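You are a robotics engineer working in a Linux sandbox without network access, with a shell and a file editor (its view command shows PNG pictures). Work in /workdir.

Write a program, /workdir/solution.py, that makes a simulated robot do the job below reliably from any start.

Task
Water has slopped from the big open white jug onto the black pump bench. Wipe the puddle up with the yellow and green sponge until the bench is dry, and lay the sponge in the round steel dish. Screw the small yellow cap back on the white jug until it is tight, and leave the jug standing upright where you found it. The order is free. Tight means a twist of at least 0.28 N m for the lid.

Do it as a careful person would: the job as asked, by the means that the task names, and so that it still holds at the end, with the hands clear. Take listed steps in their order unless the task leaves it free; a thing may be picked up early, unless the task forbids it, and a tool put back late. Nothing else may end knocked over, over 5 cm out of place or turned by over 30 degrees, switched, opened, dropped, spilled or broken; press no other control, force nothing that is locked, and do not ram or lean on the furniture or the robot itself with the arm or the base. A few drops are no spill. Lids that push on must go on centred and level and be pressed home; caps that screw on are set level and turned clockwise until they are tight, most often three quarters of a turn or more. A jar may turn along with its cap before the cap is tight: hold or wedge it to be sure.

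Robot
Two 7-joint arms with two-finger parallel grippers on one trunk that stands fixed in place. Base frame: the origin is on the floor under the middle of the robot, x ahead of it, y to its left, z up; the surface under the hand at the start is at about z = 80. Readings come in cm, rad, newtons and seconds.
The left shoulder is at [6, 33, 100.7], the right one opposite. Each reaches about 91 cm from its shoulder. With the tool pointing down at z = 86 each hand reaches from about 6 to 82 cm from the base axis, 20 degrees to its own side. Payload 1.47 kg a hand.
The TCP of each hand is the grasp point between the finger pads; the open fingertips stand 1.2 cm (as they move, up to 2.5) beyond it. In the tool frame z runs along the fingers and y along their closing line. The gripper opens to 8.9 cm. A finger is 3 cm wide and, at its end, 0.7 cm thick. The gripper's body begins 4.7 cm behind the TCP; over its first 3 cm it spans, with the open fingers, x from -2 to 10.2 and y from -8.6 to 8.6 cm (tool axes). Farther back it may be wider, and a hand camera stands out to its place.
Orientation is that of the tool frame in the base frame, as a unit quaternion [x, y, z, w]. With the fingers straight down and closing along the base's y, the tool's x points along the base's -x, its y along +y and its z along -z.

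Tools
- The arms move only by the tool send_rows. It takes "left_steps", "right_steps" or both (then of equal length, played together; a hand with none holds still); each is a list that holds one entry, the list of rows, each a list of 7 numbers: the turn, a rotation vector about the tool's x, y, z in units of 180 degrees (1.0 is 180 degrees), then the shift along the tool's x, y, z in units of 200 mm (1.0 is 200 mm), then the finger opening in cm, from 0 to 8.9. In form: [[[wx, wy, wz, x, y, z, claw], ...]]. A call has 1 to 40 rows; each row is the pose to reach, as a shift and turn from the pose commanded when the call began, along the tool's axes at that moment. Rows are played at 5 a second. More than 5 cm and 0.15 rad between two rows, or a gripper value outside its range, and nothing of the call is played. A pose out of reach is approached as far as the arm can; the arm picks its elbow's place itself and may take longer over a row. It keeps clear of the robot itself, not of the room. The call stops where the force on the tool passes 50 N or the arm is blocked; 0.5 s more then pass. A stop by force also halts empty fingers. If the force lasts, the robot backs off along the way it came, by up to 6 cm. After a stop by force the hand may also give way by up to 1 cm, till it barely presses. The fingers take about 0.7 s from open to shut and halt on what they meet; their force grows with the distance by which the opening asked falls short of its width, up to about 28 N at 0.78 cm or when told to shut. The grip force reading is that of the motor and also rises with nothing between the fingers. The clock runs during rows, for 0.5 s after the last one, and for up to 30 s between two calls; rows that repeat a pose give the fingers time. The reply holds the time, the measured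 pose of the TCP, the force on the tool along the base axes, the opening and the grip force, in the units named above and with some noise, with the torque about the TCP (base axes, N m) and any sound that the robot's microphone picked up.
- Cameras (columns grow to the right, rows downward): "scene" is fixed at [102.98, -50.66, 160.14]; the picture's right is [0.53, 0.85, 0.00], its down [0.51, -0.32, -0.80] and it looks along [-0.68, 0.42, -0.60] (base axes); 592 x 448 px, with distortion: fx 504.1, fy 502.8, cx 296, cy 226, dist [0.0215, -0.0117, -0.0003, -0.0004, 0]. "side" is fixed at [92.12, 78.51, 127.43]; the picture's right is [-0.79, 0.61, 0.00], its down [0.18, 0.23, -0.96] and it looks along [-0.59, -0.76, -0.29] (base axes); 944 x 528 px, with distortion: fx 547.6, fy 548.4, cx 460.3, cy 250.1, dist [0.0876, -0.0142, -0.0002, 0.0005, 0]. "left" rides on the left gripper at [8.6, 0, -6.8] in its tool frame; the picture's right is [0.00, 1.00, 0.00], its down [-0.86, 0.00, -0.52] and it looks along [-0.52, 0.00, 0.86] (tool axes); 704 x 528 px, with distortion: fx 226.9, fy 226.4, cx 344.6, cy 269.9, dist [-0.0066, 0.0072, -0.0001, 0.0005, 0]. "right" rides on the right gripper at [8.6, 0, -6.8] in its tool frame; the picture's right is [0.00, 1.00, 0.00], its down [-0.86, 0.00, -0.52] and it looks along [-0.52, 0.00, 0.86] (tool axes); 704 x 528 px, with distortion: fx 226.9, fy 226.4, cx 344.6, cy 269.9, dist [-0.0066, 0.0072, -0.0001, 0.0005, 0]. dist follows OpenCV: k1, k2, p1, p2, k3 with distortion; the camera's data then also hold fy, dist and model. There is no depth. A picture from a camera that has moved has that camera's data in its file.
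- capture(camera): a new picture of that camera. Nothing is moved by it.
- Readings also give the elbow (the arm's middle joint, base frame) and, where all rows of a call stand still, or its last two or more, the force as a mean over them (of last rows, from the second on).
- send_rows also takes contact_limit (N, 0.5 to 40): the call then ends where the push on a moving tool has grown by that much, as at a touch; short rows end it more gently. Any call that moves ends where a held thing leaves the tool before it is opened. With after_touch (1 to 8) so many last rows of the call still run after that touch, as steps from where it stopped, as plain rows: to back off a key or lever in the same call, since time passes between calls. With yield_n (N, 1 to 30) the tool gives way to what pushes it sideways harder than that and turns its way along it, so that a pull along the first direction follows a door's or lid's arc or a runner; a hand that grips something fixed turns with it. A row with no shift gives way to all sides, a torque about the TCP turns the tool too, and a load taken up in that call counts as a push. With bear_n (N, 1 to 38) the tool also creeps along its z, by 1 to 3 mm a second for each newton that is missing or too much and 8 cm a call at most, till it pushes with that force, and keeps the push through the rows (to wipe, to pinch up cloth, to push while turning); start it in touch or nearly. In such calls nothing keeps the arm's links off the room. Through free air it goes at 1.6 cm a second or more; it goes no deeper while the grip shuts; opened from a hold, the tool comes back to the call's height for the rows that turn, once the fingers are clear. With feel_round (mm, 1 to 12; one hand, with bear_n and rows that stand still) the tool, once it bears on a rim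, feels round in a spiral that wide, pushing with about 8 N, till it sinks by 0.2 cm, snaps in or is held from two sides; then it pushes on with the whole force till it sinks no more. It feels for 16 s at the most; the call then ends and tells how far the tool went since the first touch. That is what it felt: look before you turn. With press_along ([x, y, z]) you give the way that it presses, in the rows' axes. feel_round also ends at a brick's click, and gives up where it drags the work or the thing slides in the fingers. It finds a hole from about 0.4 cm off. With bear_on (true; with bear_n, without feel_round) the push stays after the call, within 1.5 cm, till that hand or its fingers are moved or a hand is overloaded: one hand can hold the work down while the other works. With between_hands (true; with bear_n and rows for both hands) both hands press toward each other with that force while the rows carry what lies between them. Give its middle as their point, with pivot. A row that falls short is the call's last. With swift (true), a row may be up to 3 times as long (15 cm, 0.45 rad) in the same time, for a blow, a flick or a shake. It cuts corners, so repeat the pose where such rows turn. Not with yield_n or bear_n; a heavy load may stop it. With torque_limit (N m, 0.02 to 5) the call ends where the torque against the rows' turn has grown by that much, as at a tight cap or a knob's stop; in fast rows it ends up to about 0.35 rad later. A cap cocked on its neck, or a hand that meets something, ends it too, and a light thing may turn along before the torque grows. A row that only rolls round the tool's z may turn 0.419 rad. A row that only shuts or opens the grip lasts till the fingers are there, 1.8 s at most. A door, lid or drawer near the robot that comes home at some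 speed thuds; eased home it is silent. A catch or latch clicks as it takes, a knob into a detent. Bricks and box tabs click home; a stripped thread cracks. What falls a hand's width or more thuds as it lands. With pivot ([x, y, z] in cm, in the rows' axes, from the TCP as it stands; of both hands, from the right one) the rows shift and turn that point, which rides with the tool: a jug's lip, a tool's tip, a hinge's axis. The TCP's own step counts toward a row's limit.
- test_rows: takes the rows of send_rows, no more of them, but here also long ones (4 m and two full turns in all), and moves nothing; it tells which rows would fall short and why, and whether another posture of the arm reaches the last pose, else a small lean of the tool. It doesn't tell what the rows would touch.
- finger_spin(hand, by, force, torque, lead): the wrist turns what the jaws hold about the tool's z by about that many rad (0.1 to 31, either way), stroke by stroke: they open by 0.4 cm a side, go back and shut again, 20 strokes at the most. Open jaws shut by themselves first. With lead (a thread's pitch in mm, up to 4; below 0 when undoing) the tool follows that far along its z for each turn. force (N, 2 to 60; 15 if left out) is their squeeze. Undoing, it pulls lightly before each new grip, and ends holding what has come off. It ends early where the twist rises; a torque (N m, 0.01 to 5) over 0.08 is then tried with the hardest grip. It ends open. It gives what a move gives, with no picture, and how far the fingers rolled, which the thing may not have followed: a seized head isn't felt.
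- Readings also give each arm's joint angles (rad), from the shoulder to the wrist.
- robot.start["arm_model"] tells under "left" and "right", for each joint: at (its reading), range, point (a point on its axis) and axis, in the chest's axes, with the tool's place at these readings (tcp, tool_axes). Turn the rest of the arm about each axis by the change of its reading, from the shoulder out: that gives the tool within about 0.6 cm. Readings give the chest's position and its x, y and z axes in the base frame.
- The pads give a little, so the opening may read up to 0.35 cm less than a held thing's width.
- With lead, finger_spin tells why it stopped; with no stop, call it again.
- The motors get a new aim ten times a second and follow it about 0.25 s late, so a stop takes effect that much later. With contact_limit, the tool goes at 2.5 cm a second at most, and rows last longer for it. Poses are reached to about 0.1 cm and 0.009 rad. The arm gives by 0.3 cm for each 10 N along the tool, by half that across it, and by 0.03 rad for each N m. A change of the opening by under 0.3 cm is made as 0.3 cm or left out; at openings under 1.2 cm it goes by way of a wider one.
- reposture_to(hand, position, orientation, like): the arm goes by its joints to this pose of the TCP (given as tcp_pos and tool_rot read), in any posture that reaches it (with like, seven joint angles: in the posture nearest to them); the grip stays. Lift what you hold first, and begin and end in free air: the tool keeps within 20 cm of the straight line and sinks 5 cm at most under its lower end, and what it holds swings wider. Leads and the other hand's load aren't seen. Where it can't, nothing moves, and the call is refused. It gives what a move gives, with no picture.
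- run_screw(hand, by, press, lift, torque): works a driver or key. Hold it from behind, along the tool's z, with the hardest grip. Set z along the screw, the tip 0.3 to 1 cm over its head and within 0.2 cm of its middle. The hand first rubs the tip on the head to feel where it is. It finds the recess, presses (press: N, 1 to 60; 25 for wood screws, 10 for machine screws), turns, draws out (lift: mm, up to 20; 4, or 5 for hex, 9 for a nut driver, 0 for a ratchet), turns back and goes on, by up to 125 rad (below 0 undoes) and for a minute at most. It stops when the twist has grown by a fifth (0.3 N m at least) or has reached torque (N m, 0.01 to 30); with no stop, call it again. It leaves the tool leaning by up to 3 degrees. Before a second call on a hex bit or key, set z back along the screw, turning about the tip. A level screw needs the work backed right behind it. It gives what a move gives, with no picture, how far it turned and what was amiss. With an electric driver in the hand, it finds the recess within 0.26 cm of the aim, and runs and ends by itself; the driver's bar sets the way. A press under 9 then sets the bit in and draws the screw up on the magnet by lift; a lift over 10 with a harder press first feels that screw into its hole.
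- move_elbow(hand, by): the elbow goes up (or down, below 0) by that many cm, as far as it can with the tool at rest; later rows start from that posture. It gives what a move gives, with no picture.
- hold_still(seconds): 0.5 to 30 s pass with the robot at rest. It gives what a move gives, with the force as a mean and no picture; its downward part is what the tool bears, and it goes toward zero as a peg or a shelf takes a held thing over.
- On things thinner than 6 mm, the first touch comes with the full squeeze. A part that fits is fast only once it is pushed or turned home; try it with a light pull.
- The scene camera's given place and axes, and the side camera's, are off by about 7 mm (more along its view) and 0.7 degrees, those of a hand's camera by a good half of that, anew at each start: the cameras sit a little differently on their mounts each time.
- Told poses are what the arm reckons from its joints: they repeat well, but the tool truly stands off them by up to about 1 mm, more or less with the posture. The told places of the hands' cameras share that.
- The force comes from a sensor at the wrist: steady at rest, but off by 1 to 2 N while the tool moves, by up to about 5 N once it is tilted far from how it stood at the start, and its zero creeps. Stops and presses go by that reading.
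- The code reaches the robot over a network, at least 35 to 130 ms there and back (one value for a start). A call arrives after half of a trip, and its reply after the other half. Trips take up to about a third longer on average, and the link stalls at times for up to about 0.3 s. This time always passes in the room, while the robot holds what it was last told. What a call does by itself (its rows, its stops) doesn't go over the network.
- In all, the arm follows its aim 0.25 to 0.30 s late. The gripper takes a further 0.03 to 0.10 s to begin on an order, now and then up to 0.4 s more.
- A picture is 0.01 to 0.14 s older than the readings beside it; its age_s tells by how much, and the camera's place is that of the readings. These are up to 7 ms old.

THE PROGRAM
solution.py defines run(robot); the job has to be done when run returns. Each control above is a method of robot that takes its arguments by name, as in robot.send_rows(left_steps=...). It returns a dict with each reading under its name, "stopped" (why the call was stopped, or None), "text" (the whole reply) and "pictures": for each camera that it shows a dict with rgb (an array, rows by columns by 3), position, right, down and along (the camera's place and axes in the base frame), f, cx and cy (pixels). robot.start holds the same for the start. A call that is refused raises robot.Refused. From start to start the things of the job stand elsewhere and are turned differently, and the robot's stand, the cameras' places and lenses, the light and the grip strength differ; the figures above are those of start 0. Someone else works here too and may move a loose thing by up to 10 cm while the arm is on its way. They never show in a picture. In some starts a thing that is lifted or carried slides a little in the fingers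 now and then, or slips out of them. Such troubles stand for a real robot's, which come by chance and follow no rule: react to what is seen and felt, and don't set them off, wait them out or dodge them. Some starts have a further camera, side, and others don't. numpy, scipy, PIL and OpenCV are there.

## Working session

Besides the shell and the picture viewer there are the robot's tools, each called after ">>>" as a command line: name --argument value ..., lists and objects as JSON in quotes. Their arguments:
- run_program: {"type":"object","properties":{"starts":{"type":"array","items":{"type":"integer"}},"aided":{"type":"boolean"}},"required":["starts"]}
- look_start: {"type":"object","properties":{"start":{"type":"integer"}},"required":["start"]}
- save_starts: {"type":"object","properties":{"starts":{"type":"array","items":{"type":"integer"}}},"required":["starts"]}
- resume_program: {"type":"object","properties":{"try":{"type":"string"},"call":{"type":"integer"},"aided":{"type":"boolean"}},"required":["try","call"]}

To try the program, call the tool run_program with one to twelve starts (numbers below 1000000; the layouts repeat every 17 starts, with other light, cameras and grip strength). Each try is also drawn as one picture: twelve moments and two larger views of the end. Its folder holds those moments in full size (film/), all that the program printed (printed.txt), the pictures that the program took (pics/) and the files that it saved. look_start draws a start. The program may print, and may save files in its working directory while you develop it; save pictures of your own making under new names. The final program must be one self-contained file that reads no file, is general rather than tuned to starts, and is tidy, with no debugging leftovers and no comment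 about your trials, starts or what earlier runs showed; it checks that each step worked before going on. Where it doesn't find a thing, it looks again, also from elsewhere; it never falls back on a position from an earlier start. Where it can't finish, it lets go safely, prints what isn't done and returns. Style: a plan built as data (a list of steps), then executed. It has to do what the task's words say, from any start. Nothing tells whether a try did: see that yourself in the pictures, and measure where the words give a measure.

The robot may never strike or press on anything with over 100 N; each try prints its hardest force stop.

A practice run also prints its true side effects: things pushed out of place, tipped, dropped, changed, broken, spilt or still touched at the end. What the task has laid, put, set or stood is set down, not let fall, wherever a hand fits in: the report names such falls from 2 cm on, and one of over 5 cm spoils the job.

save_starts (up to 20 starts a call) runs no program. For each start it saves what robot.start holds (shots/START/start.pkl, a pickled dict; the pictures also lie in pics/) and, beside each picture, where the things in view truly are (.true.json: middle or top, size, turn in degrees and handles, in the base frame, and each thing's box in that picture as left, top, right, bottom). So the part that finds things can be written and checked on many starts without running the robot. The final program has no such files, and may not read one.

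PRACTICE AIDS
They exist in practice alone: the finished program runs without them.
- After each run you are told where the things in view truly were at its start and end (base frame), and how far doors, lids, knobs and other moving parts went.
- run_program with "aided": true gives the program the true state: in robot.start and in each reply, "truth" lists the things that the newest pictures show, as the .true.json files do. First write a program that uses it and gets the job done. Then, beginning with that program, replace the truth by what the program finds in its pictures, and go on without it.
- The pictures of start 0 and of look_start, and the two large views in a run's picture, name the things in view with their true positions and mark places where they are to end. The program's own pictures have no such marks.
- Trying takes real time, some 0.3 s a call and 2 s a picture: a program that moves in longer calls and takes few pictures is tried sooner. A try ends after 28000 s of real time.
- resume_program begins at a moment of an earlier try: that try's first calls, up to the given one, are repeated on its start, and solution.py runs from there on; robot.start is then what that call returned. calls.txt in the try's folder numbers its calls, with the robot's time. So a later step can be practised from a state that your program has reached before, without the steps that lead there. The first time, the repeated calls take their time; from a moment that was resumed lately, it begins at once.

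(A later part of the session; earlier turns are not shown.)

```bash
cd /workdir/dev; cat p_see.py p_cal.py
```

```text
# ---------------------------------------------------------------- finding things from afar

def brightness(rgb):
    return np.log(rgb.mean(axis=-1) + 0.1)


def yellow_part(rgb):
    return np.minimum(rgb[..., 0], rgb[..., 1]) - rgb[..., 2]


def yellowness(rgb):
    return yellow_part(rgb) / (rgb.max(axis=-1) + 0.5)


def greenness(rgb):
    return (rgb[..., 1] - np.maximum(rgb[..., 0], rgb[..., 2])) / (rgb.max(axis=-1) + 0.3)


def looks_wet(rgb):
    """Water is a little lighter and bluer than the bench, and darker than the things on it."""
    green, blue = (np.log((rgb[..., k] + 0.05) / (rgb[..., 0] + 0.05)) for k in (1, 2))
    light = brightness(rgb)
    return (light > 0.35) & (light < 1.0) & (blue > 0.065) & (blue < 0.27) & (np.abs(green - 0.42 * blue) < 0.035)


def best_vote(views, grid, rate, least):
    """The place that rate(view) -> (score, seen) favours in the views that see it, or None."""
    scores, seen = map(np.array, zip(*(rate(view) for view in views)))
    place, score = grid.peak((scores * seen).sum(axis=0) / np.maximum(seen.sum(axis=0), min(len(views), 1.5)))
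    return place if score > least else None


def spot_cap(views, grid=WORK_AREA, floor=0.0):
    def rate(view):
        rgb, seen = view.top(grid, floor + 0.6 * CAP_HEIGHT)
        yellow, green = ndimage.binary_fill_holes((yellowness(rgb) > 0.25) & seen), greenness(rgb) > 0.15
        around = grid.ring_mean(yellow, 3.8, 4.8) + grid.ring_mean(green, 2.0, 3.6)
        return grid.blur(grid.ring_mean(yellow, 0, 1.9) - around, 0.3), seen

    return best_vote(views, grid, rate, 0.5)


def spot_sponge(views, grid=WORK_AREA):
    def rate(view):
        rgb, seen = view.top(grid, SPONGE_HEIGHT)
        green = (greenness(rgb) > 0.12) & seen
        return grid.blur(grid.ring_mean(green, 0, 3.0) - grid.ring_mean(green, 6.5, 8.0), 0.6), seen

    return best_vote(views, grid, rate, 0.5)


def spot_puddle(views, grid=WORK_AREA):
    def rate(view):
        rgb, seen = view.top(grid)
        rgb = grid.blur(rgb, 0.4)
        wet = looks_wet(rgb) & seen
        bare = (brightness(rgb) < 0.45) & ~wet & seen
        return grid.blur(grid.ring_mean(wet, 0, 3.2) * grid.ring_mean(bare, 5.5, 7.5), 0.8), seen

    return best_vote(views, grid, rate, 0.5)


def spot_dish(views, grid=WORK_AREA, least=0.6):
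    def rate(view):
        rgb, seen = view.top(grid, DISH_HEIGHT)
        light = grid.blur(np.minimum(brightness(rgb), 1.0), 0.4)
        return ring_contrast(grid, light, DISH_RADIUS, 0.95, 0.5), seen

    return best_vote(views, grid, rate, least)


def spot_jug(views, grid=WORK_AREA):
    """Where a tall white column stands on the dark bench in all views at once."""
    layers = [view.top(grid, height) for view in views for height in (1.5, 6, 11, 16, 21)]
    light = np.array([brightness(rgb) for rgb, _ in layers])
    seen = np.array([seen for _, seen in layers])
    solid = np.where(seen, light, np.inf).min(axis=0) > 0.6
    white = (np.clip(light - 0.9, 0, 0.6) / 0.6 * seen).sum(axis=0) / np.maximum(seen.sum(axis=0), 8)
    place, score = grid.peak(grid.blur(grid.ring_mean(solid * white, 0, 6.5) - 0.7 * grid.ring_mean(solid, 11, 15), 1.0))
    return place if score > 0.15 else None


def ring_contrast(grid, image, radius, gap, most):
    """For each cell, how much higher the image is just inside a ring round it than just outside (up to 1)."""
    steps = [grid.shifted(image, (radius - gap) * way) - grid.shifted(image, (radius + gap) * way)
             for way in circle(24)]
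    return np.clip(steps, -0.4 * most, most).mean(axis=0) / most


SPOTTERS = {"jug": spot_jug, "cap": spot_cap, "sponge": spot_sponge, "puddle": spot_puddle, "dish": spot_dish}


# ---------------------------------------------------------------- measuring from close by

def bench_matches(first, second, centre):
    """Rays of two views that meet the same specks of the bench's pattern."""
    grid, patch, search = Grid(centre, 22, 0.1), 18, 16
    images, usable = [], True
    for view in (first, second):
        rgb, seen = view.top(grid)
        light = brightness(rgb)
        images.append(grid.blur(light, 0.12) - grid.blur(light, 0.7))
        usable = usable & seen & (grid.blur(light, 0.6) < 0.65)
    usable = ndimage.minimum_filter(usable, 2 * patch + 7)
    edge, pairs = patch + search, []
    for i in range(edge, len(usable) - edge, patch):
        for j in range(edge, len(usable) - edge, patch):
            if not usable[i, j]:
                continue
            fit = cv2.matchTemplate(images[1][i - edge:i + edge + 1, j - edge:j + edge + 1],
                                    images[0][i - patch:i + patch + 1, j - patch:j + patch + 1],
                                    cv2.TM_CCOEFF_NORMED)
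            a, b = np.unravel_index(np.argmax(fit), fit.shape)
            if fit[a, b] > 0.6 and 0 < a < 2 * search and 0 < b < 2 * search:
                fine = [(low - high) / (2 * (low - 2 * top + high) - 1e-9)
                        for low, top, high in (fit[a - 1:a + 2, b], fit[a, b - 1:b + 2])]
                pairs.append([grid.xy[i, j], grid.xy[i, j] + (np.add([a, b], fine) - search) * grid.step])
    if not pairs:
        return np.zeros((0, 3)), np.zeros((0, 3))
    points = at_height(np.array(pairs), BENCH_Z)
    return first.rays(first.project(points[:, 0])[0]), second.rays(second.project(points[:, 1])[0])


def fit_mount(views, centre, mount):
    """The hand camera's mounting error that makes its views of the bench agree."""
    for view in views:
        view.set_mount(mount)
    matches = [(a, b, *bench_matches(a, b, centre)) for a, b in combinations(views, 2)]

    def gaps(guess):
        for view in views:
            view.set_mount(guess)
        return np.concatenate([a.hit(rays_a, BENCH_Z) - b.hit(rays_b, BENCH_Z) for a, b, rays_a, rays_b in matches])

    fitted = mount
    for tolerance in (1.0, 0.3, 0.1, 0.05):
        weight = 1 / np.sqrt(1 + np.sum(gaps(fitted) ** 2, axis=1, keepdims=True) / tolerance ** 2)
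        fitted = least_squares(lambda guess: np.append(weight * gaps(guess) / 0.15, guess / MOUNT_ERROR), fitted,
                               x_scale=MOUNT_ERROR).x
    if np.sum(np.linalg.norm(gaps(fitted), axis=1) < 0.1) >= 30:
        mount = fitted
    for view in views:
        view.set_mount(mount)
    return mount


def fit_ring(view, measure, centre, radius, heights, span):
    """Middle and radius of a round outline across which the measure falls, and the share of it that was found.

    heights(ways) gives the height over the bench at which the outline runs in each direction.
    """
    ways = circle(72)
    for reach in (span, span / 2):
        along = np.linspace(-reach, reach, 61)
        spokes = centre + (radius + along[:, None]) * ways[:, None]
        colours, seen = view.sample(at_height(spokes, BENCH_Z + np.reshape(heights(ways), (-1, 1))))
        fall = -ndimage.gaussian_filter1d(measure(colours), 2.5, axis=1, order=1, mode="nearest")
        offsets, strength = along[fall.argmax(axis=1)], fall.max(axis=1) * seen.all(axis=1)
        weight = np.clip(strength / (np.percentile(strength, 70) + 1e-9), 0, 1)
        terms, change = at_height(ways, 1.0), np.zeros(3)
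        for tolerance in reach * np.array([0.6, 0.3, 0.15, 0.1, 0.1]):
            trust = weight / np.sqrt(1 + ((offsets - terms @ change) / tolerance) ** 2)
            change = np.linalg.lstsq(terms * trust[:, None], offsets * trust, rcond=None)[0]
        centre, radius = centre + change[:2], radius + change[2]
    return centre, radius, np.mean((np.abs(offsets - terms @ change) < 0.15 * span) & (weight > 0.2))


def find_mouth(view, near):
    """Middle of the jug's open mouth, a dark disc in the white, or None."""
    grid = Grid(near, 14, 0.1)
    rgb, seen = view.top(grid, JUG_HEIGHT)
    light = grid.blur(brightness(rgb), 0.1)
    white = grid.ring_mean(light > 0.6, MOUTH_RADIUS + 0.1, MOUTH_RADIUS + 0.6)
    centre, score = grid.peak(ring_contrast(grid, -light, MOUTH_RADIUS, 0.3, 0.3) * white * seen)
    centre, radius, found = fit_ring(view, lambda colours: -brightness(colours), centre, MOUTH_RADIUS,
                                     lambda ways: JUG_HEIGHT, 0.4)
    note("mouth", centre, score, radius, found)
    return centre if score > 0.6 and found > 0.55 and abs(radius - MOUTH_RADIUS) < 0.2 else None


def find_jug_yaw(views, centre):
    """The turn at which the jug's body stays within the white in all views."""
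    yaws, ways = np.arange(0, np.pi, 0.04), circle(40)
    outline = ways / np.sum((ways / (JUG_HALF + 0.3)) ** 6, axis=1, keepdims=True) ** (1 / 6)
    points = np.array([[at_height(centre + turned(outline, yaw), BENCH_Z + height) for height in (2, 7, 12, 16)]
                       for yaw in yaws])
    dark = 0
    for view in views:
        colours, seen = view.sample(points)
        dark = dark + ((brightness(colours) < 0.55) & seen).sum(axis=(1, 2))
    return yaws[np.argmin(ndimage.gaussian_filter1d(dark.astype(float), 3, mode="wrap"))]


def find_cap(view, near, rim_z=BENCH_Z):
    """Middle of the cap as it lies flat with its lower edge at this height, or None."""
    floor = rim_z - BENCH_Z
    rough = spot_cap([view], Grid(near, 16, 0.2), floor)
    if rough is None:
        return None
    away = rough - view.place[:2]
    centre, radius, found = fit_ring(view, lambda colours: np.minimum(yellow_part(colours), 1.0), rough, CAP_RADIUS,
                                     lambda ways: floor + (CAP_HEIGHT - 0.1) * (ways @ away > -CAP_RADIUS), 0.7)
    note("cap", centre, radius, found)
    return centre if found > 0.6 and abs(radius - CAP_RADIUS) < 0.35 else None


def find_held_cap(view, place, axes, lean):
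    """Middle of the rim of the cap that was grasped at this lean, in the tool's axes; None if it isn't seen there."""
    grasp = grasp_pose(np.zeros(2), CAP_TIP_HEIGHT, 0.0, lean)
    usual = -grasp[:3] @ tool_axes(grasp)
    rims = np.concatenate([at_height(radius * circle(60), height) for radius, height in
                           ((CAP_RADIUS, 0.0), (CAP_RADIUS, CAP_HEIGHT - 0.15), (CAP_RADIUS - 0.15, CAP_HEIGHT))])

    def outline(offset):
        return view.project(place + (rims @ tool_axes(grasp) + offset) @ axes.T)[0]

    middle, ways, along = outline(usual).mean(axis=0), circle(96), np.arange(15, 85, 0.25)
    ways = ways[np.abs(ways[:, 1]) > 0.6]
    spokes = (middle + along[:, None] * ways[:, None]).astype(np.float32)
    fall = ndimage.gaussian_filter1d(cv2.remap(yellow_part(view.rgb), spokes, None, cv2.INTER_LINEAR), 4, order=1)
    edge, normals = middle + ways * along[fall.argmin(axis=1), None], circle(180).T
    fit = least_squares(lambda offset: (edge @ normals - (outline(offset) @ normals).max(axis=0)).max(axis=1),
                        usual, loss="soft_l1", f_scale=0.4)
    # The outline tells the distance least well, so a small surprise along the line of sight is left out.
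    sight = fit.x - (view.place - place) @ axes
    offset = fit.x - sight / sight[2] * np.clip(fit.x[2] - usual[2], -0.12, 0.12)
    note("held", fit.x - usual, offset - usual, np.median(np.abs(fit.fun)))
    return offset if np.median(np.abs(fit.fun)) < 1.5 else None


def find_held_sponge(view, place, axes):
    """How far the sponge's middle lies from the TCP along the tool's x, or None."""
    along = np.arange(-9, 9, 0.1)
    strip = at_height(np.stack(np.meshgrid(along, np.linspace(-1, 1, 9), indexing="ij"), axis=-1), 1.2)
    green = greenness(view.sample(place + strip @ axes.T)[0].mean(axis=1)) > 0.12
    ends = along[ndimage.binary_opening(green, iterations=3)]
    note("held sponge", ends[[0, -1]] if len(ends) else 0)
    return ends[-1] - SPONGE_HALF[0] if len(ends) > 40 else None


def find_sponge(view, near, floor=0.0):
    """Middle and long axis of the sponge's green top, or None."""
    grid = Grid(near, 18, 0.15)
    rgb, seen = view.top(grid, floor + SPONGE_HEIGHT - 0.3)
    rgb = grid.blur(rgb, 0.15)
    green = rgb[..., 1] - (rgb[..., 0] + np.maximum(rgb[..., 0], rgb[..., 2])) / 2
    labels, count = ndimage.label(ndimage.binary_opening((greenness(rgb) > 0.12) & seen, iterations=2))
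    best, least = None, 2.0
    for label in range(1, count + 1):
        patch = labels == label
        if patch.sum() * grid.step ** 2 < 30:
            continue
        cells = grid.xy[patch & (green > 0.5 * np.median(green[patch]))]
        centre, size, degrees = cv2.minAreaRect(cells.astype(np.float32))
        misfit = np.abs(np.sort(size)[::-1] - 2 * SPONGE_HALF).sum()
        note("sponge", centre, size, degrees)
        if misfit < least:
            best, least = (np.array(centre), np.radians(degrees + 90 * (size[1] > size[0]))), misfit
    return best


def find_dish(view, near):
    """Middle of the dish's rim, or None."""
    rough = spot_dish([view], Grid(near, 16, 0.25), 0.35)
    if rough is None:
        return None
    centre, radius, found = fit_ring(view, lambda colours: np.minimum(brightness(colours), 1.0), rough, DISH_RADIUS,
                                     lambda ways: DISH_HEIGHT, 0.9)
    note("dish", rough, centre, radius, found)
    return centre if found > 0.4 and abs(radius - DISH_RADIUS) < 0.5 else None


def find_puddle(view, near):
    """The places that the puddle covers, or None."""
    grid = Grid(near, 14, 0.2)
    centre = spot_puddle([view], grid)
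    if centre is None:
        return None
    rgb, seen = view.top(grid)
    labels, _ = ndimage.label(ndimage.binary_opening(looks_wet(grid.blur(rgb, 0.25)) & seen, iterations=3))
    core = labels[(np.linalg.norm(grid.xy - centre, axis=-1) < 2) & (labels > 0)]
    return grid.xy[labels == np.bincount(core).argmax()] if len(core) else None


def find_clutter(view, near):
    """Places on the bench that are taken by something."""
    grid = Grid(near, 22, 0.3)
    rgb, seen = view.top(grid, 1.0)
    rgb = grid.blur(rgb, 0.2)
    taken = (brightness(rgb) > 0.9) | (np.ptp(rgb, axis=-1) > 0.35 * rgb.max(axis=-1) + 0.1)
    return grid.xy[ndimage.binary_opening(taken & seen, np.ones((2, 2)))]


def find_remains(view, puddle):
    """Places in and round the wiped puddle that still look wet or glint."""
    grid = Grid(puddle.mean(axis=0), 14, 0.15)
    rgb, seen = view.top(grid)
    rgb = grid.blur(rgb, 0.15)
    within = cKDTree(puddle).query(grid.xy)[0] < 1.5
    glint = (brightness(rgb) > 1.0) & (rgb[..., 2] > rgb[..., 0])
    note("remains", [(m & within).sum() * grid.step ** 2 for m in (looks_wet(rgb), glint, ~seen)])
    return grid.xy[ndimage.binary_opening((looks_wet(rgb) | glint | ~seen) & within, iterations=2)]
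```

```bash
cd /workdir/dev; cat p_hand.py p_bench.py
```

```text
# ---------------------------------------------------------------- moving

class Trouble(Exception):
    """A step did not work out."""


class Link:
    """The robot and its newest readings."""

    def __init__(self, robot):
        self.robot, self.readings = robot, dict(robot.start)

    def call(self, control, **arguments):
        try:
            reply = getattr(self.robot, control)(**arguments)
        except self.robot.Refused as refusal:
            raise Trouble(f"{control} was refused: {refusal}") from refusal
        self.readings.update(reply)
        return reply

    def picture(self, camera):
        return self.call("capture", camera=camera)["pictures"][camera]


class Hand:
    """One arm with its gripper and camera."""

    WRIST_RANGE = 2.75

    def __init__(self, link, name):
        self.link, self.name = link, name
        self.side = 1 if name == "left" else -1
        self.shoulder = SHOULDER * [1, self.side]
        self.arm = Arm(link.readings["arm_model"][name], link.readings["chest position"], self.side)
        self.opening = OPEN
        self.mount = np.zeros(6)

    def read(self, name):
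        return np.array(self.link.readings[f"{self.name}_{name}"], float)

    @property
    def place(self):
        return self.read("tcp_pos")

    @property
    def axes(self):
        return Rotation.from_quat(self.read("tool_rot")).as_matrix()

    @property
    def pose(self):
        """The measured pose, with the yaw counted on past a half turn as the wrist joint goes."""
        place, axes = self.place, self.axes
        near = self.middle_yaw(place) + self.side * self.read("joint angles")[6]
        yaw = near + wrap(np.arctan2(-axes[0, 1], axes[1, 1]) - near)
        return make_pose(place, place[2], yaw, np.arctan2(axes[2, 0], -axes[2, 2]))

    # ---- what the arm can do

    def middle_yaw(self, place):
        """The yaw at which the wrist joint is in the middle of its range."""
        away = place[..., :2] - self.shoulder
        return np.arctan2(away[..., 1], away[..., 0]) + self.side * np.pi

    def home_yaw(self, place):
        """The usable yaw that brings the camera nearest to the robot."""
        return self.middle_yaw(place) - self.side * self.WRIST_RANGE

    def ceiling(self, poses):
        """The greatest height to which the arm can raise these poses."""
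        lean = poses[..., 4]
        wrist = poses[..., :2] + WRIST_HEIGHT * np.sin(lean)[..., None] * heading(poses[..., 3])
        out = np.linalg.norm(wrist - self.shoulder, axis=-1) - 7.6
        return 98.7 - WRIST_HEIGHT * np.cos(lean) + np.sqrt(np.maximum(64 ** 2 - out ** 2, 0))

    def reachable(self, poses):
        """Those of the poses that the arm can take and lift a thing from, with their yaws counted its way."""
        poses = np.array(poses)
        middle = self.middle_yaw(poses)
        turn = wrap(poses[:, 3] - middle)
        poses[:, 3] = middle + turn
        return poses[(np.abs(turn) < self.WRIST_RANGE + 1e-6) & (self.ceiling(poses) >= LOW_Z)]

    def gap(self, pose, jug):
        """The least gap to the jug that hand and forearm may have in this pose."""
        gap = jug.gap(*self.arm.hand_balls(pose))
        if not 0 < gap < 25:
            return gap
        middle = self.middle_yaw(pose)
        near = [np.pi - self.side * middle, 0.4, 0, 1.9, 0, 0.9, self.side * (pose[3] - middle)]
        postures = [self.arm.solve(pose, swing, near) for swing in Arm.SWINGS]
        return min(gap, min((jug.gap(*self.arm.forearm_balls(joints)) for joints in postures if joints is not None),
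                            default=-np.inf))

    # ---- doing it

    def send(self, moves, **options):
        """Play rows of turn and shift with the present opening; returns why the robot stopped early, or None."""
        rows = [[*map(float, move), float(self.opening)] for move in moves]
        return self.link.call("send_rows", **{f"{self.name}_steps": [rows]}, **options)["stopped"]

    def play(self, poses, rest=0, **options):
        """Go through the poses and rest in the last; returns why the robot stopped early, or None."""
        poses = np.vstack([poses, np.tile(poses[-1], (rest, 1))])
        for part in np.array_split(poses, (len(poses) + 39) // 40):
            turns = Rotation.from_matrix(self.axes.T @ tool_axes(part)).as_rotvec()
            stopped = self.send(np.hstack([turns / np.pi, (part[:, :3] - self.place) @ self.axes / 20]), **options)
            if stopped:
                return stopped
        return None

    def follow(self, poses):
        """A move through free air."""
        stopped = self.play(poses, rest=2)
        if not stopped and np.linalg.norm(self.place - poses[-1, :3]) > 0.5:
            stopped = self.play(spread([self.pose, poses[-1]], 2.0), rest=2)
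        if stopped or np.linalg.norm(self.place - poses[-1, :3]) > 1.0:
            raise Trouble(f"the {self.name} hand did not reach {np.round(poses[-1, :3], 1)}: {stopped}")

    def move(self, pose, step=3.0):
        self.follow(spread([self.pose, pose], step))

    def rise(self, z):
        pose = self.pose
        height = min(z, self.ceiling(pose)) - pose[2]
        if height > 0.3:
            self.move(raised(pose, height))

    def lower(self, pose, force, step=0.4):
        """Feel the way to this pose; returns whether something was touched."""
        return self.play(spread([self.pose, pose], step), rest=1, contact_limit=force) is not None

    def roll(self, angle, **options):
        """Turn clockwise about the fingers' axis and rest; returns why the robot stopped early, or None."""
        count = int(np.ceil(abs(angle) / 0.14))
        return self.send([[0, 0, angle / np.pi * min(k / count, 1), 0, 0, 0] for k in range(1, count + 4)], **options)

    def hold(self, **options):
        return self.send(np.zeros((3, 6)), **options)

    def grip(self, opening):
        self.opening = opening
        self.hold()

    def look(self):
        return View(self.link.picture(self.name), True, self.mount)

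    def calibrate(self, views, centre):
        self.mount = fit_mount(views, centre, self.mount)
        note("mount", self.name, self.mount)


# ---------------------------------------------------------------- the bench

class Bench:
    """Where the things are, and how the hands get to them."""

    PARKS = {"left": (30, 38, 122), "right": (28, -40, 124)}
    LOOKOUTS = (((38, 14, 124), (38, -22, 124)), ((46, 42, 118), (44, -48, 120)), ((52, 16, 114), (54, -18, 114)))

    def __init__(self, robot):
        self.link = Link(robot)
        self.left, self.right = Hand(self.link, "left"), Hand(self.link, "right")
        views = [View(robot.start["pictures"][name], name != "scene") for name in ("left", "right", "scene")]
        self.places = {name: spot(views) for name, spot in SPOTTERS.items()}
        self.jug = Jug(self.places["jug"])

    # ---- knowing where things are

    def place_of(self, name):
        """Where a thing was last seen; if it is lost, it is looked for from several places."""
        for lookouts in self.LOOKOUTS:
            if self.places[name] is not None:
                break
            for hand in (self.left, self.right):
                self.park(hand)
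            views = [View(self.link.picture("scene"), False)]
            for hand, place in zip((self.left, self.right), np.array(lookouts, float)):
                self.travel(hand, make_pose(place, place[2], hand.home_yaw(place)), over=HIGH_Z)
                views.append(hand.look())
                self.park(hand)
            self.places[name] = SPOTTERS[name](views)
            note("looked for", name, self.places[name])
        if self.places[name] is None:
            raise Trouble(f"the {name} is nowhere to be seen")
        return self.places[name]

    def found(self, name, place):
        """Note and return the place at which a close look found a thing; None makes it lost."""
        self.places[name] = place
        if place is None:
            raise Trouble(f"the {name} is not to be seen where it was")
        return place

    # ---- getting about

    def best_pose(self, hand, poses, liked_yaw, merit=lambda pose: 0.0):
        """The pose that best joins room to the jug, upright fingers, the liked yaw and merit; None if none will do."""
        def appeal(pose):
            return merit(pose) - 0.1 * abs(pose[3] - liked_yaw) - 4 * abs(pose[4]) - 0.5 * np.sign(abs(pose[4]))

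        best, most = None, -np.inf
        for pose in sorted(hand.reachable(poses), key=appeal, reverse=True):
            if appeal(pose) < most:
                break
            gap = hand.gap(pose, self.jug)
            worth = appeal(pose) + 2 * min(gap - 3.0, 0)
            if gap > 0.7 and worth > most:
                best, most = pose, worth
        return best

    def travel(self, hand, goal, over=LOW_Z, step=4.0):
        """Up, across and down, by the lowest way that keeps clear of the jug."""
        def gap(poses):
            return self.jug.gap(*hand.arm.hand_balls(np.array(poses)))

        start, goal = hand.pose, raised(goal, min(hand.ceiling(goal) - goal[2], 0))
        for height in (min(over + 14 * max(abs(start[4]), abs(goal[4])), HIGH_Z), HIGH_Z):
            up, above = (raised(pose, max(min(height, hand.ceiling(pose)) - pose[2], 0)) for pose in (start, goal))
            drawn_in = [np.append(hand.shoulder + 0.8 * (pose[:2] - hand.shoulder), pose[2:]) for pose in (up, above)]
            for between in ([], [np.append(above[:3], up[3:])], [np.append(up[:3], above[3:])], drawn_in):
                across = spread([up, *between, above], step if min(up[2], above[2]) >= height else 0.7 * step)
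                across[:, 2] = np.minimum(np.maximum(across[:, 2], height), hand.ceiling(across))
                if across[:, 2].min() > LOW_Z - 3.5 and gap(across) > np.clip(gap([up, above]) - 0.2, 0.5, 2.5):
                    return hand.follow(spread([start, up, *across, goal], step + 0.5))
        raise Trouble(f"the {hand.name} hand has no clear way past the jug")

    def park_pose(self, hand):
        place = np.array(self.PARKS[hand.name], float)
        return make_pose(place, place[2], hand.home_yaw(place))

    def is_parked(self, hand):
        return np.linalg.norm(hand.place - self.park_pose(hand)[:3]) < 3

    def park(self, hand):
        if not self.is_parked(hand):
            self.travel(hand, self.park_pose(hand), over=HIGH_Z)

    def make_way_for(self, hand):
        self.park(self.left if hand is self.right else self.right)

    def survey(self, hand, name, turn):
        """A picture from above of the place where a thing was last seen, if possible at this turn of the wrist."""
        place = self.place_of(name)
        self.make_way_for(hand)
        pose = self.best_pose(hand, [grasp_pose(place, BENCH_Z + 0.5, yaw, lean) for yaw in YAWS for lean in LEANS],
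                              hand.middle_yaw(place) + turn)
        if pose is None:
            self.places[name] = None
            raise Trouble(f"the {name} is out of reach")
        self.travel(hand, raised(pose, 21))
        return hand.look()
```

```bash
cd /workdir/dev; cat p_cap.py p_wipe.py p_job.py p_dbg.py
```

```text
# ---------------------------------------------------------------- capping the jug

class Capping:
    """The right hand's work."""

    WIDE, PUSH = 7.0, 12.0
    # Twists in N m: one that shows the cap has seated, the least that counts as tight, and the aim
    SEATED, ENOUGH, AIM = 0.1, 0.32, 0.39

    def __init__(self, bench):
        self.bench, self.hand = bench, bench.right
        self.views, self.mouths = {}, {}
        self.mouth = self.source = None
        self.lean = self.turned = 0.0
        self.approaches = 0
        self.on_neck = self.tight = False

    def knows_jug(self):
        return self.mouth is not None

    def holds_cap(self):
        return self.hand.opening == 0 and abs(self.hand.read("gripper_width") - 2 * CAP_RADIUS) < 0.35

    def cap_offset(self):
        offset = find_held_cap(self.hand.look(), self.hand.place, self.hand.axes, self.lean)
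        if offset is None:
            raise Trouble("the cap is not to be seen in the fingers")
        return offset

    def look_into_jug(self, turn):
        """Find the mouth with the camera straight above it."""
        bench, hand = self.bench, self.hand
        for _ in range(4):
            near = bench.place_of("jug")
            if bench.jug.centre is None or np.linalg.norm(near - bench.jug.centre) > 1.5:
                bench.jug = Jug(near)
            yaw = hand.middle_yaw(near) + turn
            bench.travel(hand, make_pose(near + CAMERA_OFFSET * heading(yaw), MOUTH_VIEW_Z, yaw), over=HIGH_Z)
            view = self.views[turn] = View(bench.link.picture(hand.name), on_hand=True)
            mouth = bench.found("jug", find_mouth(view, near))
            if np.linalg.norm(view.place[:2] - mouth) < 0.7:
                return mouth
        raise Trouble("the jug does not stay in one place")

    def measure_jug(self):
        """Look from two opposite sides, so that the camera's errors cancel; one look does if nothing has changed."""
        bench, hand = self.bench, self.hand
        before, self.mouths, self.mouth = self.mouths, {}, None
        bench.make_way_for(hand)
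        for turn in sorted((np.pi / 2, -np.pi / 2), key=lambda turn: abs(hand.middle_yaw(hand.place) + turn - hand.pose[3])):
            self.mouths[turn] = self.look_into_jug(turn)
            if len(before) == 2 and np.linalg.norm(self.mouths[turn] - before[turn]) < 0.12:
                self.mouths = {side: mouth + self.mouths[turn] - before[turn] for side, mouth in before.items()}
                break
        if np.linalg.norm(np.subtract(*self.mouths.values())) > 2.5:
            self.mouths = {}
            raise Trouble("the jug was moved between two looks")
        self.mouth = bench.found("jug", np.mean(list(self.mouths.values()), axis=0))
        bench.jug = Jug(self.mouth, find_jug_yaw(self.views.values(), self.mouth), JUG_HALF)
        note("jug", self.mouth, np.degrees(bench.jug.yaw))

    def grasp_for(self, cap, clutter, turn):
        """The best pose in which to take the cap, with room for the fingers and the camera."""
        clutter = clutter[np.linalg.norm(clutter - cap, axis=1) > CAP_RADIUS + 1.0]

        def room(pose):
            local = turned(clutter - cap, -pose[3])
            fingers = box_distance(np.abs(local), [0, 4.2], 0.0, [1.6, 0.8]).min(initial=1.5)
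            camera = box_distance(local, [-8.0, 0], 0.0, [3.5, 3.0]).min(initial=0.0)
            return 3 * fingers + 8 * camera * max(-pose[4], 0)

        poses = [grasp_pose(cap, BENCH_Z + CAP_TIP_HEIGHT, yaw, lean) for yaw in YAWS for lean in LEANS]
        grasp = self.bench.best_pose(self.hand, poses, self.hand.middle_yaw(cap) + turn, room)
        if grasp is None:
            raise Trouble("the cap is out of reach")
        note("cap grasp", grasp, room(grasp) / 3, self.hand.gap(grasp, self.bench.jug))
        return grasp

    def pick_cap(self):
        bench, hand = self.bench, self.hand
        # Each new approach comes from another side, as a lamp may glare in the cap.
        turn, self.approaches = wrap(np.pi / 2 - 1.2 * self.approaches), self.approaches + 1
        hand.opening = self.WIDE
        high = bench.survey(hand, "cap", turn)
        cap = bench.found("cap", find_cap(high, bench.places["cap"]))
        for _ in range(3):
            grasp = self.grasp_for(cap, find_clutter(high, cap), turn)
            bench.travel(hand, raised(grasp, 6.5))
            low = hand.look()
            hand.calibrate([*self.views.values(), high, low], cap)
            aim, cap = cap, bench.found("cap", find_cap(low, cap))
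            if np.linalg.norm(cap - aim) < 1.5:
                break
        else:
            raise Trouble("the cap does not stay in one place")
        grasp[:2] += cap - aim
        hand.move(raised(grasp, 3))
        if hand.lower(grasp, 5) or hand.place[2] > grasp[2] + 0.5:
            raise Trouble("the hand met something on the way down to the cap")
        hand.grip(0.0)
        note("width", hand.read("gripper_width"), hand.read("gripper_force"), hand.place, hand.read("joint angles"))
        if not self.holds_cap():
            hand.grip(self.WIDE)
            raise Trouble("the fingers did not close on the cap")
        self.source, self.lean, bench.places["cap"] = grasp, grasp[4], None
        hand.rise(LOW_Z)

    def seat_cap(self):
        """Lower the held cap over the mouth, and feel for the neck if it lands on its edge."""
        hand = self.hand
        level = make_pose(self.mouth, 0.0, hand.pose[3], self.lean)

        def with_rim_at(z, offset):
            return raised(level, z) - np.append(tool_axes(level) @ offset, [0, 0])

        hand.move(make_pose(self.mouth, hand.place[2], *level[3:]), 4.0)
        hand.move(with_rim_at(MOUTH_Z + 2.0, self.cap_offset()))
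        offset = self.cap_offset()
        hand.move(with_rim_at(MOUTH_Z + 0.6, offset))
        touched = hand.lower(with_rim_at(SEAT_Z - 0.6, offset), 4, step=0.25)
        note("set", touched, hand.place + hand.axes @ offset, hand.read("contact_force"), hand.read("moment"))
        if touched and (hand.place + hand.axes @ offset)[2] > SEAT_Z + 0.4:
            stopped = hand.hold(bear_n=8, feel_round=5, press_along=(-hand.axes[2]).tolist())
            note("felt", hand.place + hand.axes @ offset, hand.read("contact_force"), hand.read("moment"))
        rim = hand.place + hand.axes @ offset
        if not touched or rim[2] > SEAT_Z + 0.4:
            self.mouths = {}
            raise Trouble("the cap did not go over the neck")
        self.mouth = rim[:2]

    def above_neck(self):
        """The pose with the fingers upright over the cap on the neck, and the whole turn of the wrist ahead."""
        return grasp_pose(self.mouth, SEAT_Z + 6.5, self.hand.home_yaw(self.mouth))

    def cap_on_neck(self):
        """Look whether the cap is on the neck; returns its place or None."""
        self.hand.rise(self.above_neck()[2])
        self.bench.travel(self.hand, self.above_neck(), over=HIGH_Z)
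        return find_cap(self.hand.look(), self.mouth, SEAT_Z)

    def set_cap(self):
        self.measure_jug()
        try:
            self.seat_cap()
        except Trouble:
            if self.holds_cap():
                raise
        self.hand.grip(self.WIDE)
        self.turned = 0.0
        self.on_neck = self.cap_on_neck() is not None
        if not self.on_neck:
            raise Trouble("the cap is not on the neck")

    def regrip_cap(self):
        """Take the cap on the neck with upright fingers."""
        hand = self.hand
        for _ in range(3):
            cap = self.cap_on_neck()
            if cap is None:
                self.on_neck = False
                raise Trouble("the cap is not on the neck")
            note("on neck", cap, cap - self.mouth)
            if np.linalg.norm(cap - self.mouth) < 0.5:
                break
            self.mouth = cap
        grasp = grasp_pose(self.mouth, SEAT_Z + 0.3, hand.home_yaw(self.mouth))
        hand.move(raised(grasp, 2.5))
        if hand.lower(grasp, 5, step=0.5):
            raise Trouble("the hand met something on the way down to the cap")

    def twist_cap(self):
        """Turn the cap in short strokes, pressing so that the jug stays put; returns the twist reached."""
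        hand = self.hand
        unloaded, twist, strained = hand.read("moment")[2], 0.0, 0.0
        hand.grip(0.0)
        while twist < self.AIM and strained < 0.42:
            if not self.holds_cap():
                raise Trouble("the fingers are not on the cap")
            if hand.pose[3] < hand.middle_yaw(hand.place) - hand.WRIST_RANGE + 0.2:
                break
            angle = 0.3 if twist < self.SEATED else 0.07
            stopped = hand.roll(angle, bear_n=self.PUSH)
            if stopped:
                raise Trouble(f"the turn was stopped: {stopped}")
            self.turned += angle
            strained += angle if twist >= self.SEATED else 0.0
            twist = hand.read("moment")[2] - unloaded
            note("twist", self.turned, twist, hand.place, hand.read("contact_force"))
        return twist

    def screw_cap(self):
        hand = self.hand
        self.regrip_cap()
        try:
            twist = self.twist_cap()
            if twist >= self.SEATED and self.turned < 1.5:
                hand.roll(-self.turned - 0.3)
                self.turned = 0.0
                raise Trouble("the cap jammed askew, so it was turned back")
        finally:
            hand.grip(self.WIDE)
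        hand.rise(MOUTH_VIEW_Z)
        if twist < self.ENOUGH:
            raise Trouble("the cap is not tight yet")
        self.tight = find_cap(hand.look(), self.mouth, SEAT_Z) is not None
        if not self.tight:
            raise Trouble("the cap is not to be seen on the jug")

    def put_cap_back(self):
        self.bench.travel(self.hand, raised(self.source, 3))
        self.hand.lower(raised(self.source, -0.3), 4)
        self.hand.grip(self.WIDE)


# ---------------------------------------------------------------- wiping

class Wiping:
    """The left hand's work."""

    SQUEEZE, PUSH = 4.6, 5.0
    TOUCH_Z = BENCH_Z + SPONGE_TIP_HEIGHT + FINGER_LENGTH

    def __init__(self, bench):
        self.bench, self.hand = bench, bench.left
        self.puddle = self.wet = self.clutter = self.source = None
        self.dry = self.laid = False

    def knows_puddle(self):
        return self.puddle is not None

    def sponge_offset(self):
        """How far along the tool's x the held sponge's middle lies, or None if the fingers are empty."""
        hand = self.hand
        return find_held_sponge(hand.look(), hand.place, hand.axes) if hand.opening == self.SQUEEZE else None

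    def holds_sponge(self):
        return self.sponge_offset() is not None

    def with_sponge_at(self, xy, z, yaw, offset):
        return make_pose(xy + offset * heading(yaw), z, yaw)

    def outline_puddle(self):
        bench, hand, views = self.bench, self.hand, []
        near = bench.place_of("puddle")
        bench.make_way_for(hand)
        for z, turn, aside in ((BENCH_Z + 30, 0.0, -6.0), (BENCH_Z + 18, 0.9, 2.0)):
            yaw = hand.home_yaw(near) + turn
            bench.travel(hand, make_pose(near + aside * heading(yaw), z, yaw))
            views.append(hand.look())
        hand.calibrate(views, near)
        puddle = find_puddle(views[-1], near)
        centre = bench.found("puddle", None if puddle is None else puddle.mean(axis=0))
        clutter, sponge = find_clutter(views[0], centre), bench.places["sponge"]
        clutter = clutter[cKDTree(puddle).query(clutter)[0] > 1.5]
        self.clutter = clutter if sponge is None else clutter[np.linalg.norm(clutter - sponge, axis=1) > 7]
        self.puddle = self.wet = puddle
        note("puddle", centre, len(puddle) * 0.04)

    def floor_at(self, place):
        dish = self.bench.places["dish"]
        return DISH_FLOOR if dish is not None and np.linalg.norm(place - dish) < DISH_RADIUS - 2 else 0.0

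    def grasp_for(self, sponge, along):
        """The upright pose in which to take the sponge across its width, or None."""
        tip_z = BENCH_Z + self.floor_at(sponge) + SPONGE_TIP_HEIGHT
        poses = [grasp_pose(sponge, tip_z, yaw) for yaw in (along, along + np.pi)]
        return self.bench.best_pose(self.hand, poses, self.hand.home_yaw(sponge))

    def slide_sponge(self, sponge, along, clutter):
        """Draw the sponge by its top, in the puddle's general direction, to where it can be grasped."""
        bench, hand = self.bench, self.hand
        clutter = clutter[box_distance(clutter, sponge, along, SPONGE_HALF) > 1.8]
        toward = np.arctan2(*(bench.place_of("puddle") - sponge)[::-1])
        shifts = [length * heading(toward + aside) for length in (4, 6, 8, 11, 14) for aside in np.linspace(-1.2, 1.2, 9)]

        def cost(shift):
            swept = box_distance(clutter, sponge + np.linspace(0.3, 1, 4)[:, None, None] * shift, along, SPONGE_HALF)
            return np.linalg.norm(shift) - shift @ heading(toward) / 4 - 3 * swept.min(initial=1.0)

        for shift in sorted(shifts, key=cost):
            if all(self.grasp_for(sponge + share * shift, along) is not None for share in (0.6, 1.0)):
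                break
        else:
            raise Trouble("there is no place to which to draw the sponge")
        poses = [grasp_pose(sponge, BENCH_Z + SPONGE_HEIGHT - 0.5, yaw, lean) for yaw in YAWS for lean in LEANS]
        press = bench.best_pose(hand, poses, hand.pose[3])
        if press is None:
            raise Trouble("the sponge is out of reach")
        note("slide", shift, press)
        hand.opening = 3.0
        bench.travel(hand, raised(press, 2.5))
        hand.lower(raised(press, -0.8), 4)
        hand.move(hand.pose + np.append(shift, [0, 0, 0]), 1.0)
        hand.rise(LOW_Z)
        bench.places["sponge"] = sponge + shift

    def pick_sponge(self):
        bench, hand = self.bench, self.hand
        hand.opening = OPEN
        view = bench.survey(hand, "sponge", -hand.WRIST_RANGE)
        for _ in range(5):
            near = bench.places["sponge"]
            sponge, along = find_sponge(view, near, self.floor_at(near)) or (None, None)
            grasp = self.grasp_for(bench.found("sponge", sponge), along)
            if grasp is None:
                self.slide_sponge(sponge, along, find_clutter(view, sponge))
                hand.opening = OPEN
                view = bench.survey(hand, "sponge", -hand.WRIST_RANGE)
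            elif np.all(np.abs(hand.pose - raised(grasp, 7)) < [1.5, 1.5, 1.5, 0.2, 0.1]):
                break
            else:
                bench.travel(hand, raised(grasp, 7), over=grasp[2] + 7)
                view = hand.look()
        else:
            raise Trouble("the sponge does not stay in one place")
        note("sponge grasp", grasp, hand.gap(grasp, bench.jug))
        hand.move(raised(grasp, 2.8))
        if hand.lower(grasp, 4) and hand.place[2] > grasp[2] + 1.0:
            raise Trouble("the fingers met something on the way down to the sponge")
        hand.grip(self.SQUEEZE)
        note("width", hand.read("gripper_width"), hand.read("gripper_force"), hand.place, hand.read("joint angles"))
        self.source, bench.places["sponge"] = grasp, None
        hand.rise(LOW_Z)

    def strokes(self, yaw):
        """Corners of a path that sweeps the sponge's long side over all that is wet, twice."""
        local = turned(self.wet, -yaw)
        middle, half = (local.max(axis=0) + local.min(axis=0)) / 2, np.ptp(local, axis=0) / 2
        half = np.maximum(half - [3.0, 0.0], [0.3, 2.5])
        return turned(middle + half * np.array(2 * [[-1, -1], [-1, 1], [1, 1], [1, -1]]), yaw)

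    def wipe(self):
        bench, hand = self.bench, self.hand
        centre = self.wet.mean(axis=0)

        def room(pose):
            half = np.abs(turned(self.wet - centre, -pose[3])).max(axis=0) + [1.5, 5.0]
            return box_distance(self.clutter, centre, pose[3], half).min(initial=2.0)

        pose = bench.best_pose(hand, [make_pose(centre, self.TOUCH_Z, yaw) for yaw in YAWS], hand.home_yaw(centre), room)
        if pose is None:
            raise Trouble("the puddle is out of reach")
        yaw, corners = pose[3], self.strokes(pose[3])
        note("wipe yaw", yaw, room(pose))
        bench.travel(hand, make_pose(corners[0], self.TOUCH_Z + 4, yaw), step=3.0)
        offset = self.sponge_offset()
        if offset is None:
            raise Trouble("the sponge is not in the fingers")
        hand.move(self.with_sponge_at(corners[0], self.TOUCH_Z + 2, yaw, offset))
        touched = hand.lower(self.with_sponge_at(corners[0], self.TOUCH_Z - 0.4, yaw, offset), 3, step=0.3)
        note("touch", touched, hand.place)
        for corner in corners[1:]:
            stroke = spread([hand.pose, self.with_sponge_at(corner, hand.place[2], yaw, offset)], 1.0)
            stopped = hand.play(stroke, bear_n=self.PUSH)
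            note("wipe", hand.place, hand.read("contact_force"))
            if stopped:
                raise Trouble(f"the stroke was stopped: {stopped}")
        bench.travel(hand, make_pose(self.puddle.mean(axis=0) + 5 * heading(yaw), BENCH_Z + 16, yaw), step=3.0)
        remains = find_remains(hand.look(), self.puddle)
        self.dry = len(remains) == 0
        if not self.dry:
            self.wet = remains
            raise Trouble("the bench is not dry yet")

    def lay_sponge(self):
        bench, hand = self.bench, self.hand
        dish = bench.place_of("dish")
        for z in (BENCH_Z + 24, BENCH_Z + 13, BENCH_Z + 13, BENCH_Z + 13):
            bench.travel(hand, make_pose(dish, z, hand.home_yaw(dish)), step=3.0)
            view = hand.look()
            aim, dish = dish, bench.found("dish", find_dish(view, dish))
            if z < BENCH_Z + 20 and np.linalg.norm(dish - aim) < 1.5:
                break
        else:
            raise Trouble("the dish does not stay in one place")
        offset, yaw = find_held_sponge(view, hand.place, hand.axes), hand.pose[3]
        if offset is None:
            raise Trouble("the sponge is not in the fingers")
        hand.move(self.with_sponge_at(dish, self.TOUCH_Z + DISH_HEIGHT + 1.5, yaw, offset))
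        touched = hand.lower(self.with_sponge_at(dish, self.TOUCH_Z + DISH_FLOOR - 0.5, yaw, offset), 2.5)
        note("dish touch", touched, hand.place)
        if hand.place[2] > self.TOUCH_Z + DISH_HEIGHT - 0.5:
            raise Trouble("the sponge met the dish's rim")
        hand.grip(7.5)
        hand.rise(BENCH_Z + 20)
        view = hand.look()
        sponge, _ = find_sponge(view, dish, DISH_FLOOR) or (None, None)
        self.laid = np.linalg.norm(bench.found("sponge", sponge) - bench.found("dish", find_dish(view, dish))) < 2.0
        if not self.laid:
            raise Trouble("the sponge does not lie in the middle of the dish")

    def put_sponge_back(self):
        self.bench.travel(self.hand, raised(self.source, 3), step=3.0)
        self.hand.lower(raised(self.source, -0.4), 2.5)
        self.hand.grip(7.5)


# ---------------------------------------------------------------- the plan

@dataclass
class Step:
    """act is repeated until done holds, each time after the steps whose results it needs."""
    aim: str
    hand: Hand
    act: Callable[[], None]
    done: Callable[[], bool]
    needs: tuple = ()
    tries: int = 6


def build_plan(bench):
    cap, wipe, left, right = Capping(bench), Wiping(bench), bench.left, bench.right
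    measure_jug = Step("measure the jug", right, cap.measure_jug, cap.knows_jug)
    pick_cap = Step("pick up the cap", right, cap.pick_cap, cap.holds_cap, (measure_jug,), tries=8)
    set_cap = Step("set the cap on the neck", right, cap.set_cap, lambda: cap.on_neck, (pick_cap,))
    outline_puddle = Step("outline the puddle", left, wipe.outline_puddle, wipe.knows_puddle)
    pick_sponge = Step("pick up the sponge", left, wipe.pick_sponge, wipe.holds_sponge, tries=8)
    return [
        measure_jug,
        pick_cap,
        set_cap,
        Step("screw the cap tight on the jug", right, cap.screw_cap, lambda: cap.tight, (set_cap,)),
        Step("free the right hand", right, cap.put_cap_back, lambda: not cap.holds_cap(), tries=2),
        Step("draw the right hand back", right, lambda: bench.park(right), lambda: bench.is_parked(right), tries=2),
        outline_puddle,
        pick_sponge,
        Step("wipe the bench dry", left, wipe.wipe, lambda: wipe.dry, (outline_puddle, pick_sponge)),
        Step("lay the sponge in the dish", left, wipe.lay_sponge, lambda: wipe.laid, (pick_sponge,)),
        Step("free the left hand", left, wipe.put_sponge_back, lambda: not wipe.holds_sponge(), tries=2),
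        Step("draw the left hand back", left, lambda: bench.park(left), lambda: bench.is_parked(left), tries=2),
    ]


def back_off(hand):
    """Straight up, clear of the bench or of the jug's neck."""
    try:
        hand.rise(max(LOW_Z, min(hand.place[2] + 8, HIGH_Z)))
    except Trouble as trouble:
        print(f"Could not back off: {trouble}.")


def carry_out(step):
    """Returns whether the step's result holds in the end."""
    while not step.done():
        if step.tries == 0 or not all(map(carry_out, step.needs)):
            return False
        step.tries -= 1
        note("==", step.aim, step.hand.link.readings["clock"])
        try:
            step.act()
        except Trouble as trouble:
            print(f"Trouble while trying to {step.aim}: {trouble}.")
            back_off(step.hand)
    return True


def run(robot):
    undone = [step.aim for step in build_plan(Bench(robot)) if not carry_out(step)]
    print(f"Not done: {'; '.join(undone)}." if undone else "The jug is capped, the bench dry and the sponge in the dish.")


import builtins, time as _time
_LOG = open("log.txt", "w")
def note(*a):
    np.set_printoptions(precision=3, suppress=True, linewidth=220)
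    builtins.print(*[x if isinstance(x, str) or x is None else np.round(np.asarray(x, float), 3) for x in a], file=_LOG, flush=True)
def print(*a):
    builtins.print(*a); builtins.print(*a, file=_LOG, flush=True)
_call = Link.call
_count = [0]
_last = {}
def call(self, control, **arguments):
    reply = _call(self, control, **arguments)
    _count[0] += 1
    if control == "capture":
        T = [(t["name"][:6], t["centre"], t.get("yaw"), t.get("tilt")) for t in reply.get("truth", []) if t["name"] in ("lid", "sponge", "water jug", "steel parts dish")]
        new = [t for t in T if _last.get(t[0]) != t]
        _last.update({t[0]: t for t in T})
        h = arguments["camera"]
        inh = []
        if h in ("left", "right"):
            p = np.array(self.readings[h + "_tcp_pos"]); A = Rotation.from_quat(self.readings[h + "_tool_rot"]).as_matrix()
            for t in T:
                if t[0] in ("lid", "sponge") and np.linalg.norm(p - t[1]) < 4:
                    inh = ["INHAND", np.round((t[1] - p) @ A, 2).tolist(), t[3]]
                    new = [n for n in new if n is not t]
        builtins.print(f"  [{_count[0]}] pic {h}", self.readings.get(h + "_tcp_pos"), *new, *inh, file=_LOG, flush=True)
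    else:
        extra = [l for l in reply["text"].splitlines() if "sound" in l.lower() or "hear" in l.lower() or "feel_round" in arguments and not l.startswith(("left", "right", "chest", "clock"))]
        if reply["stopped"] or extra:
            builtins.print(f"  [{_count[0]}] t={reply['clock']}", str(reply["stopped"]).split(";")[0][:150], *extra, file=_LOG, flush=True)
    return reply
Link.call = call
```

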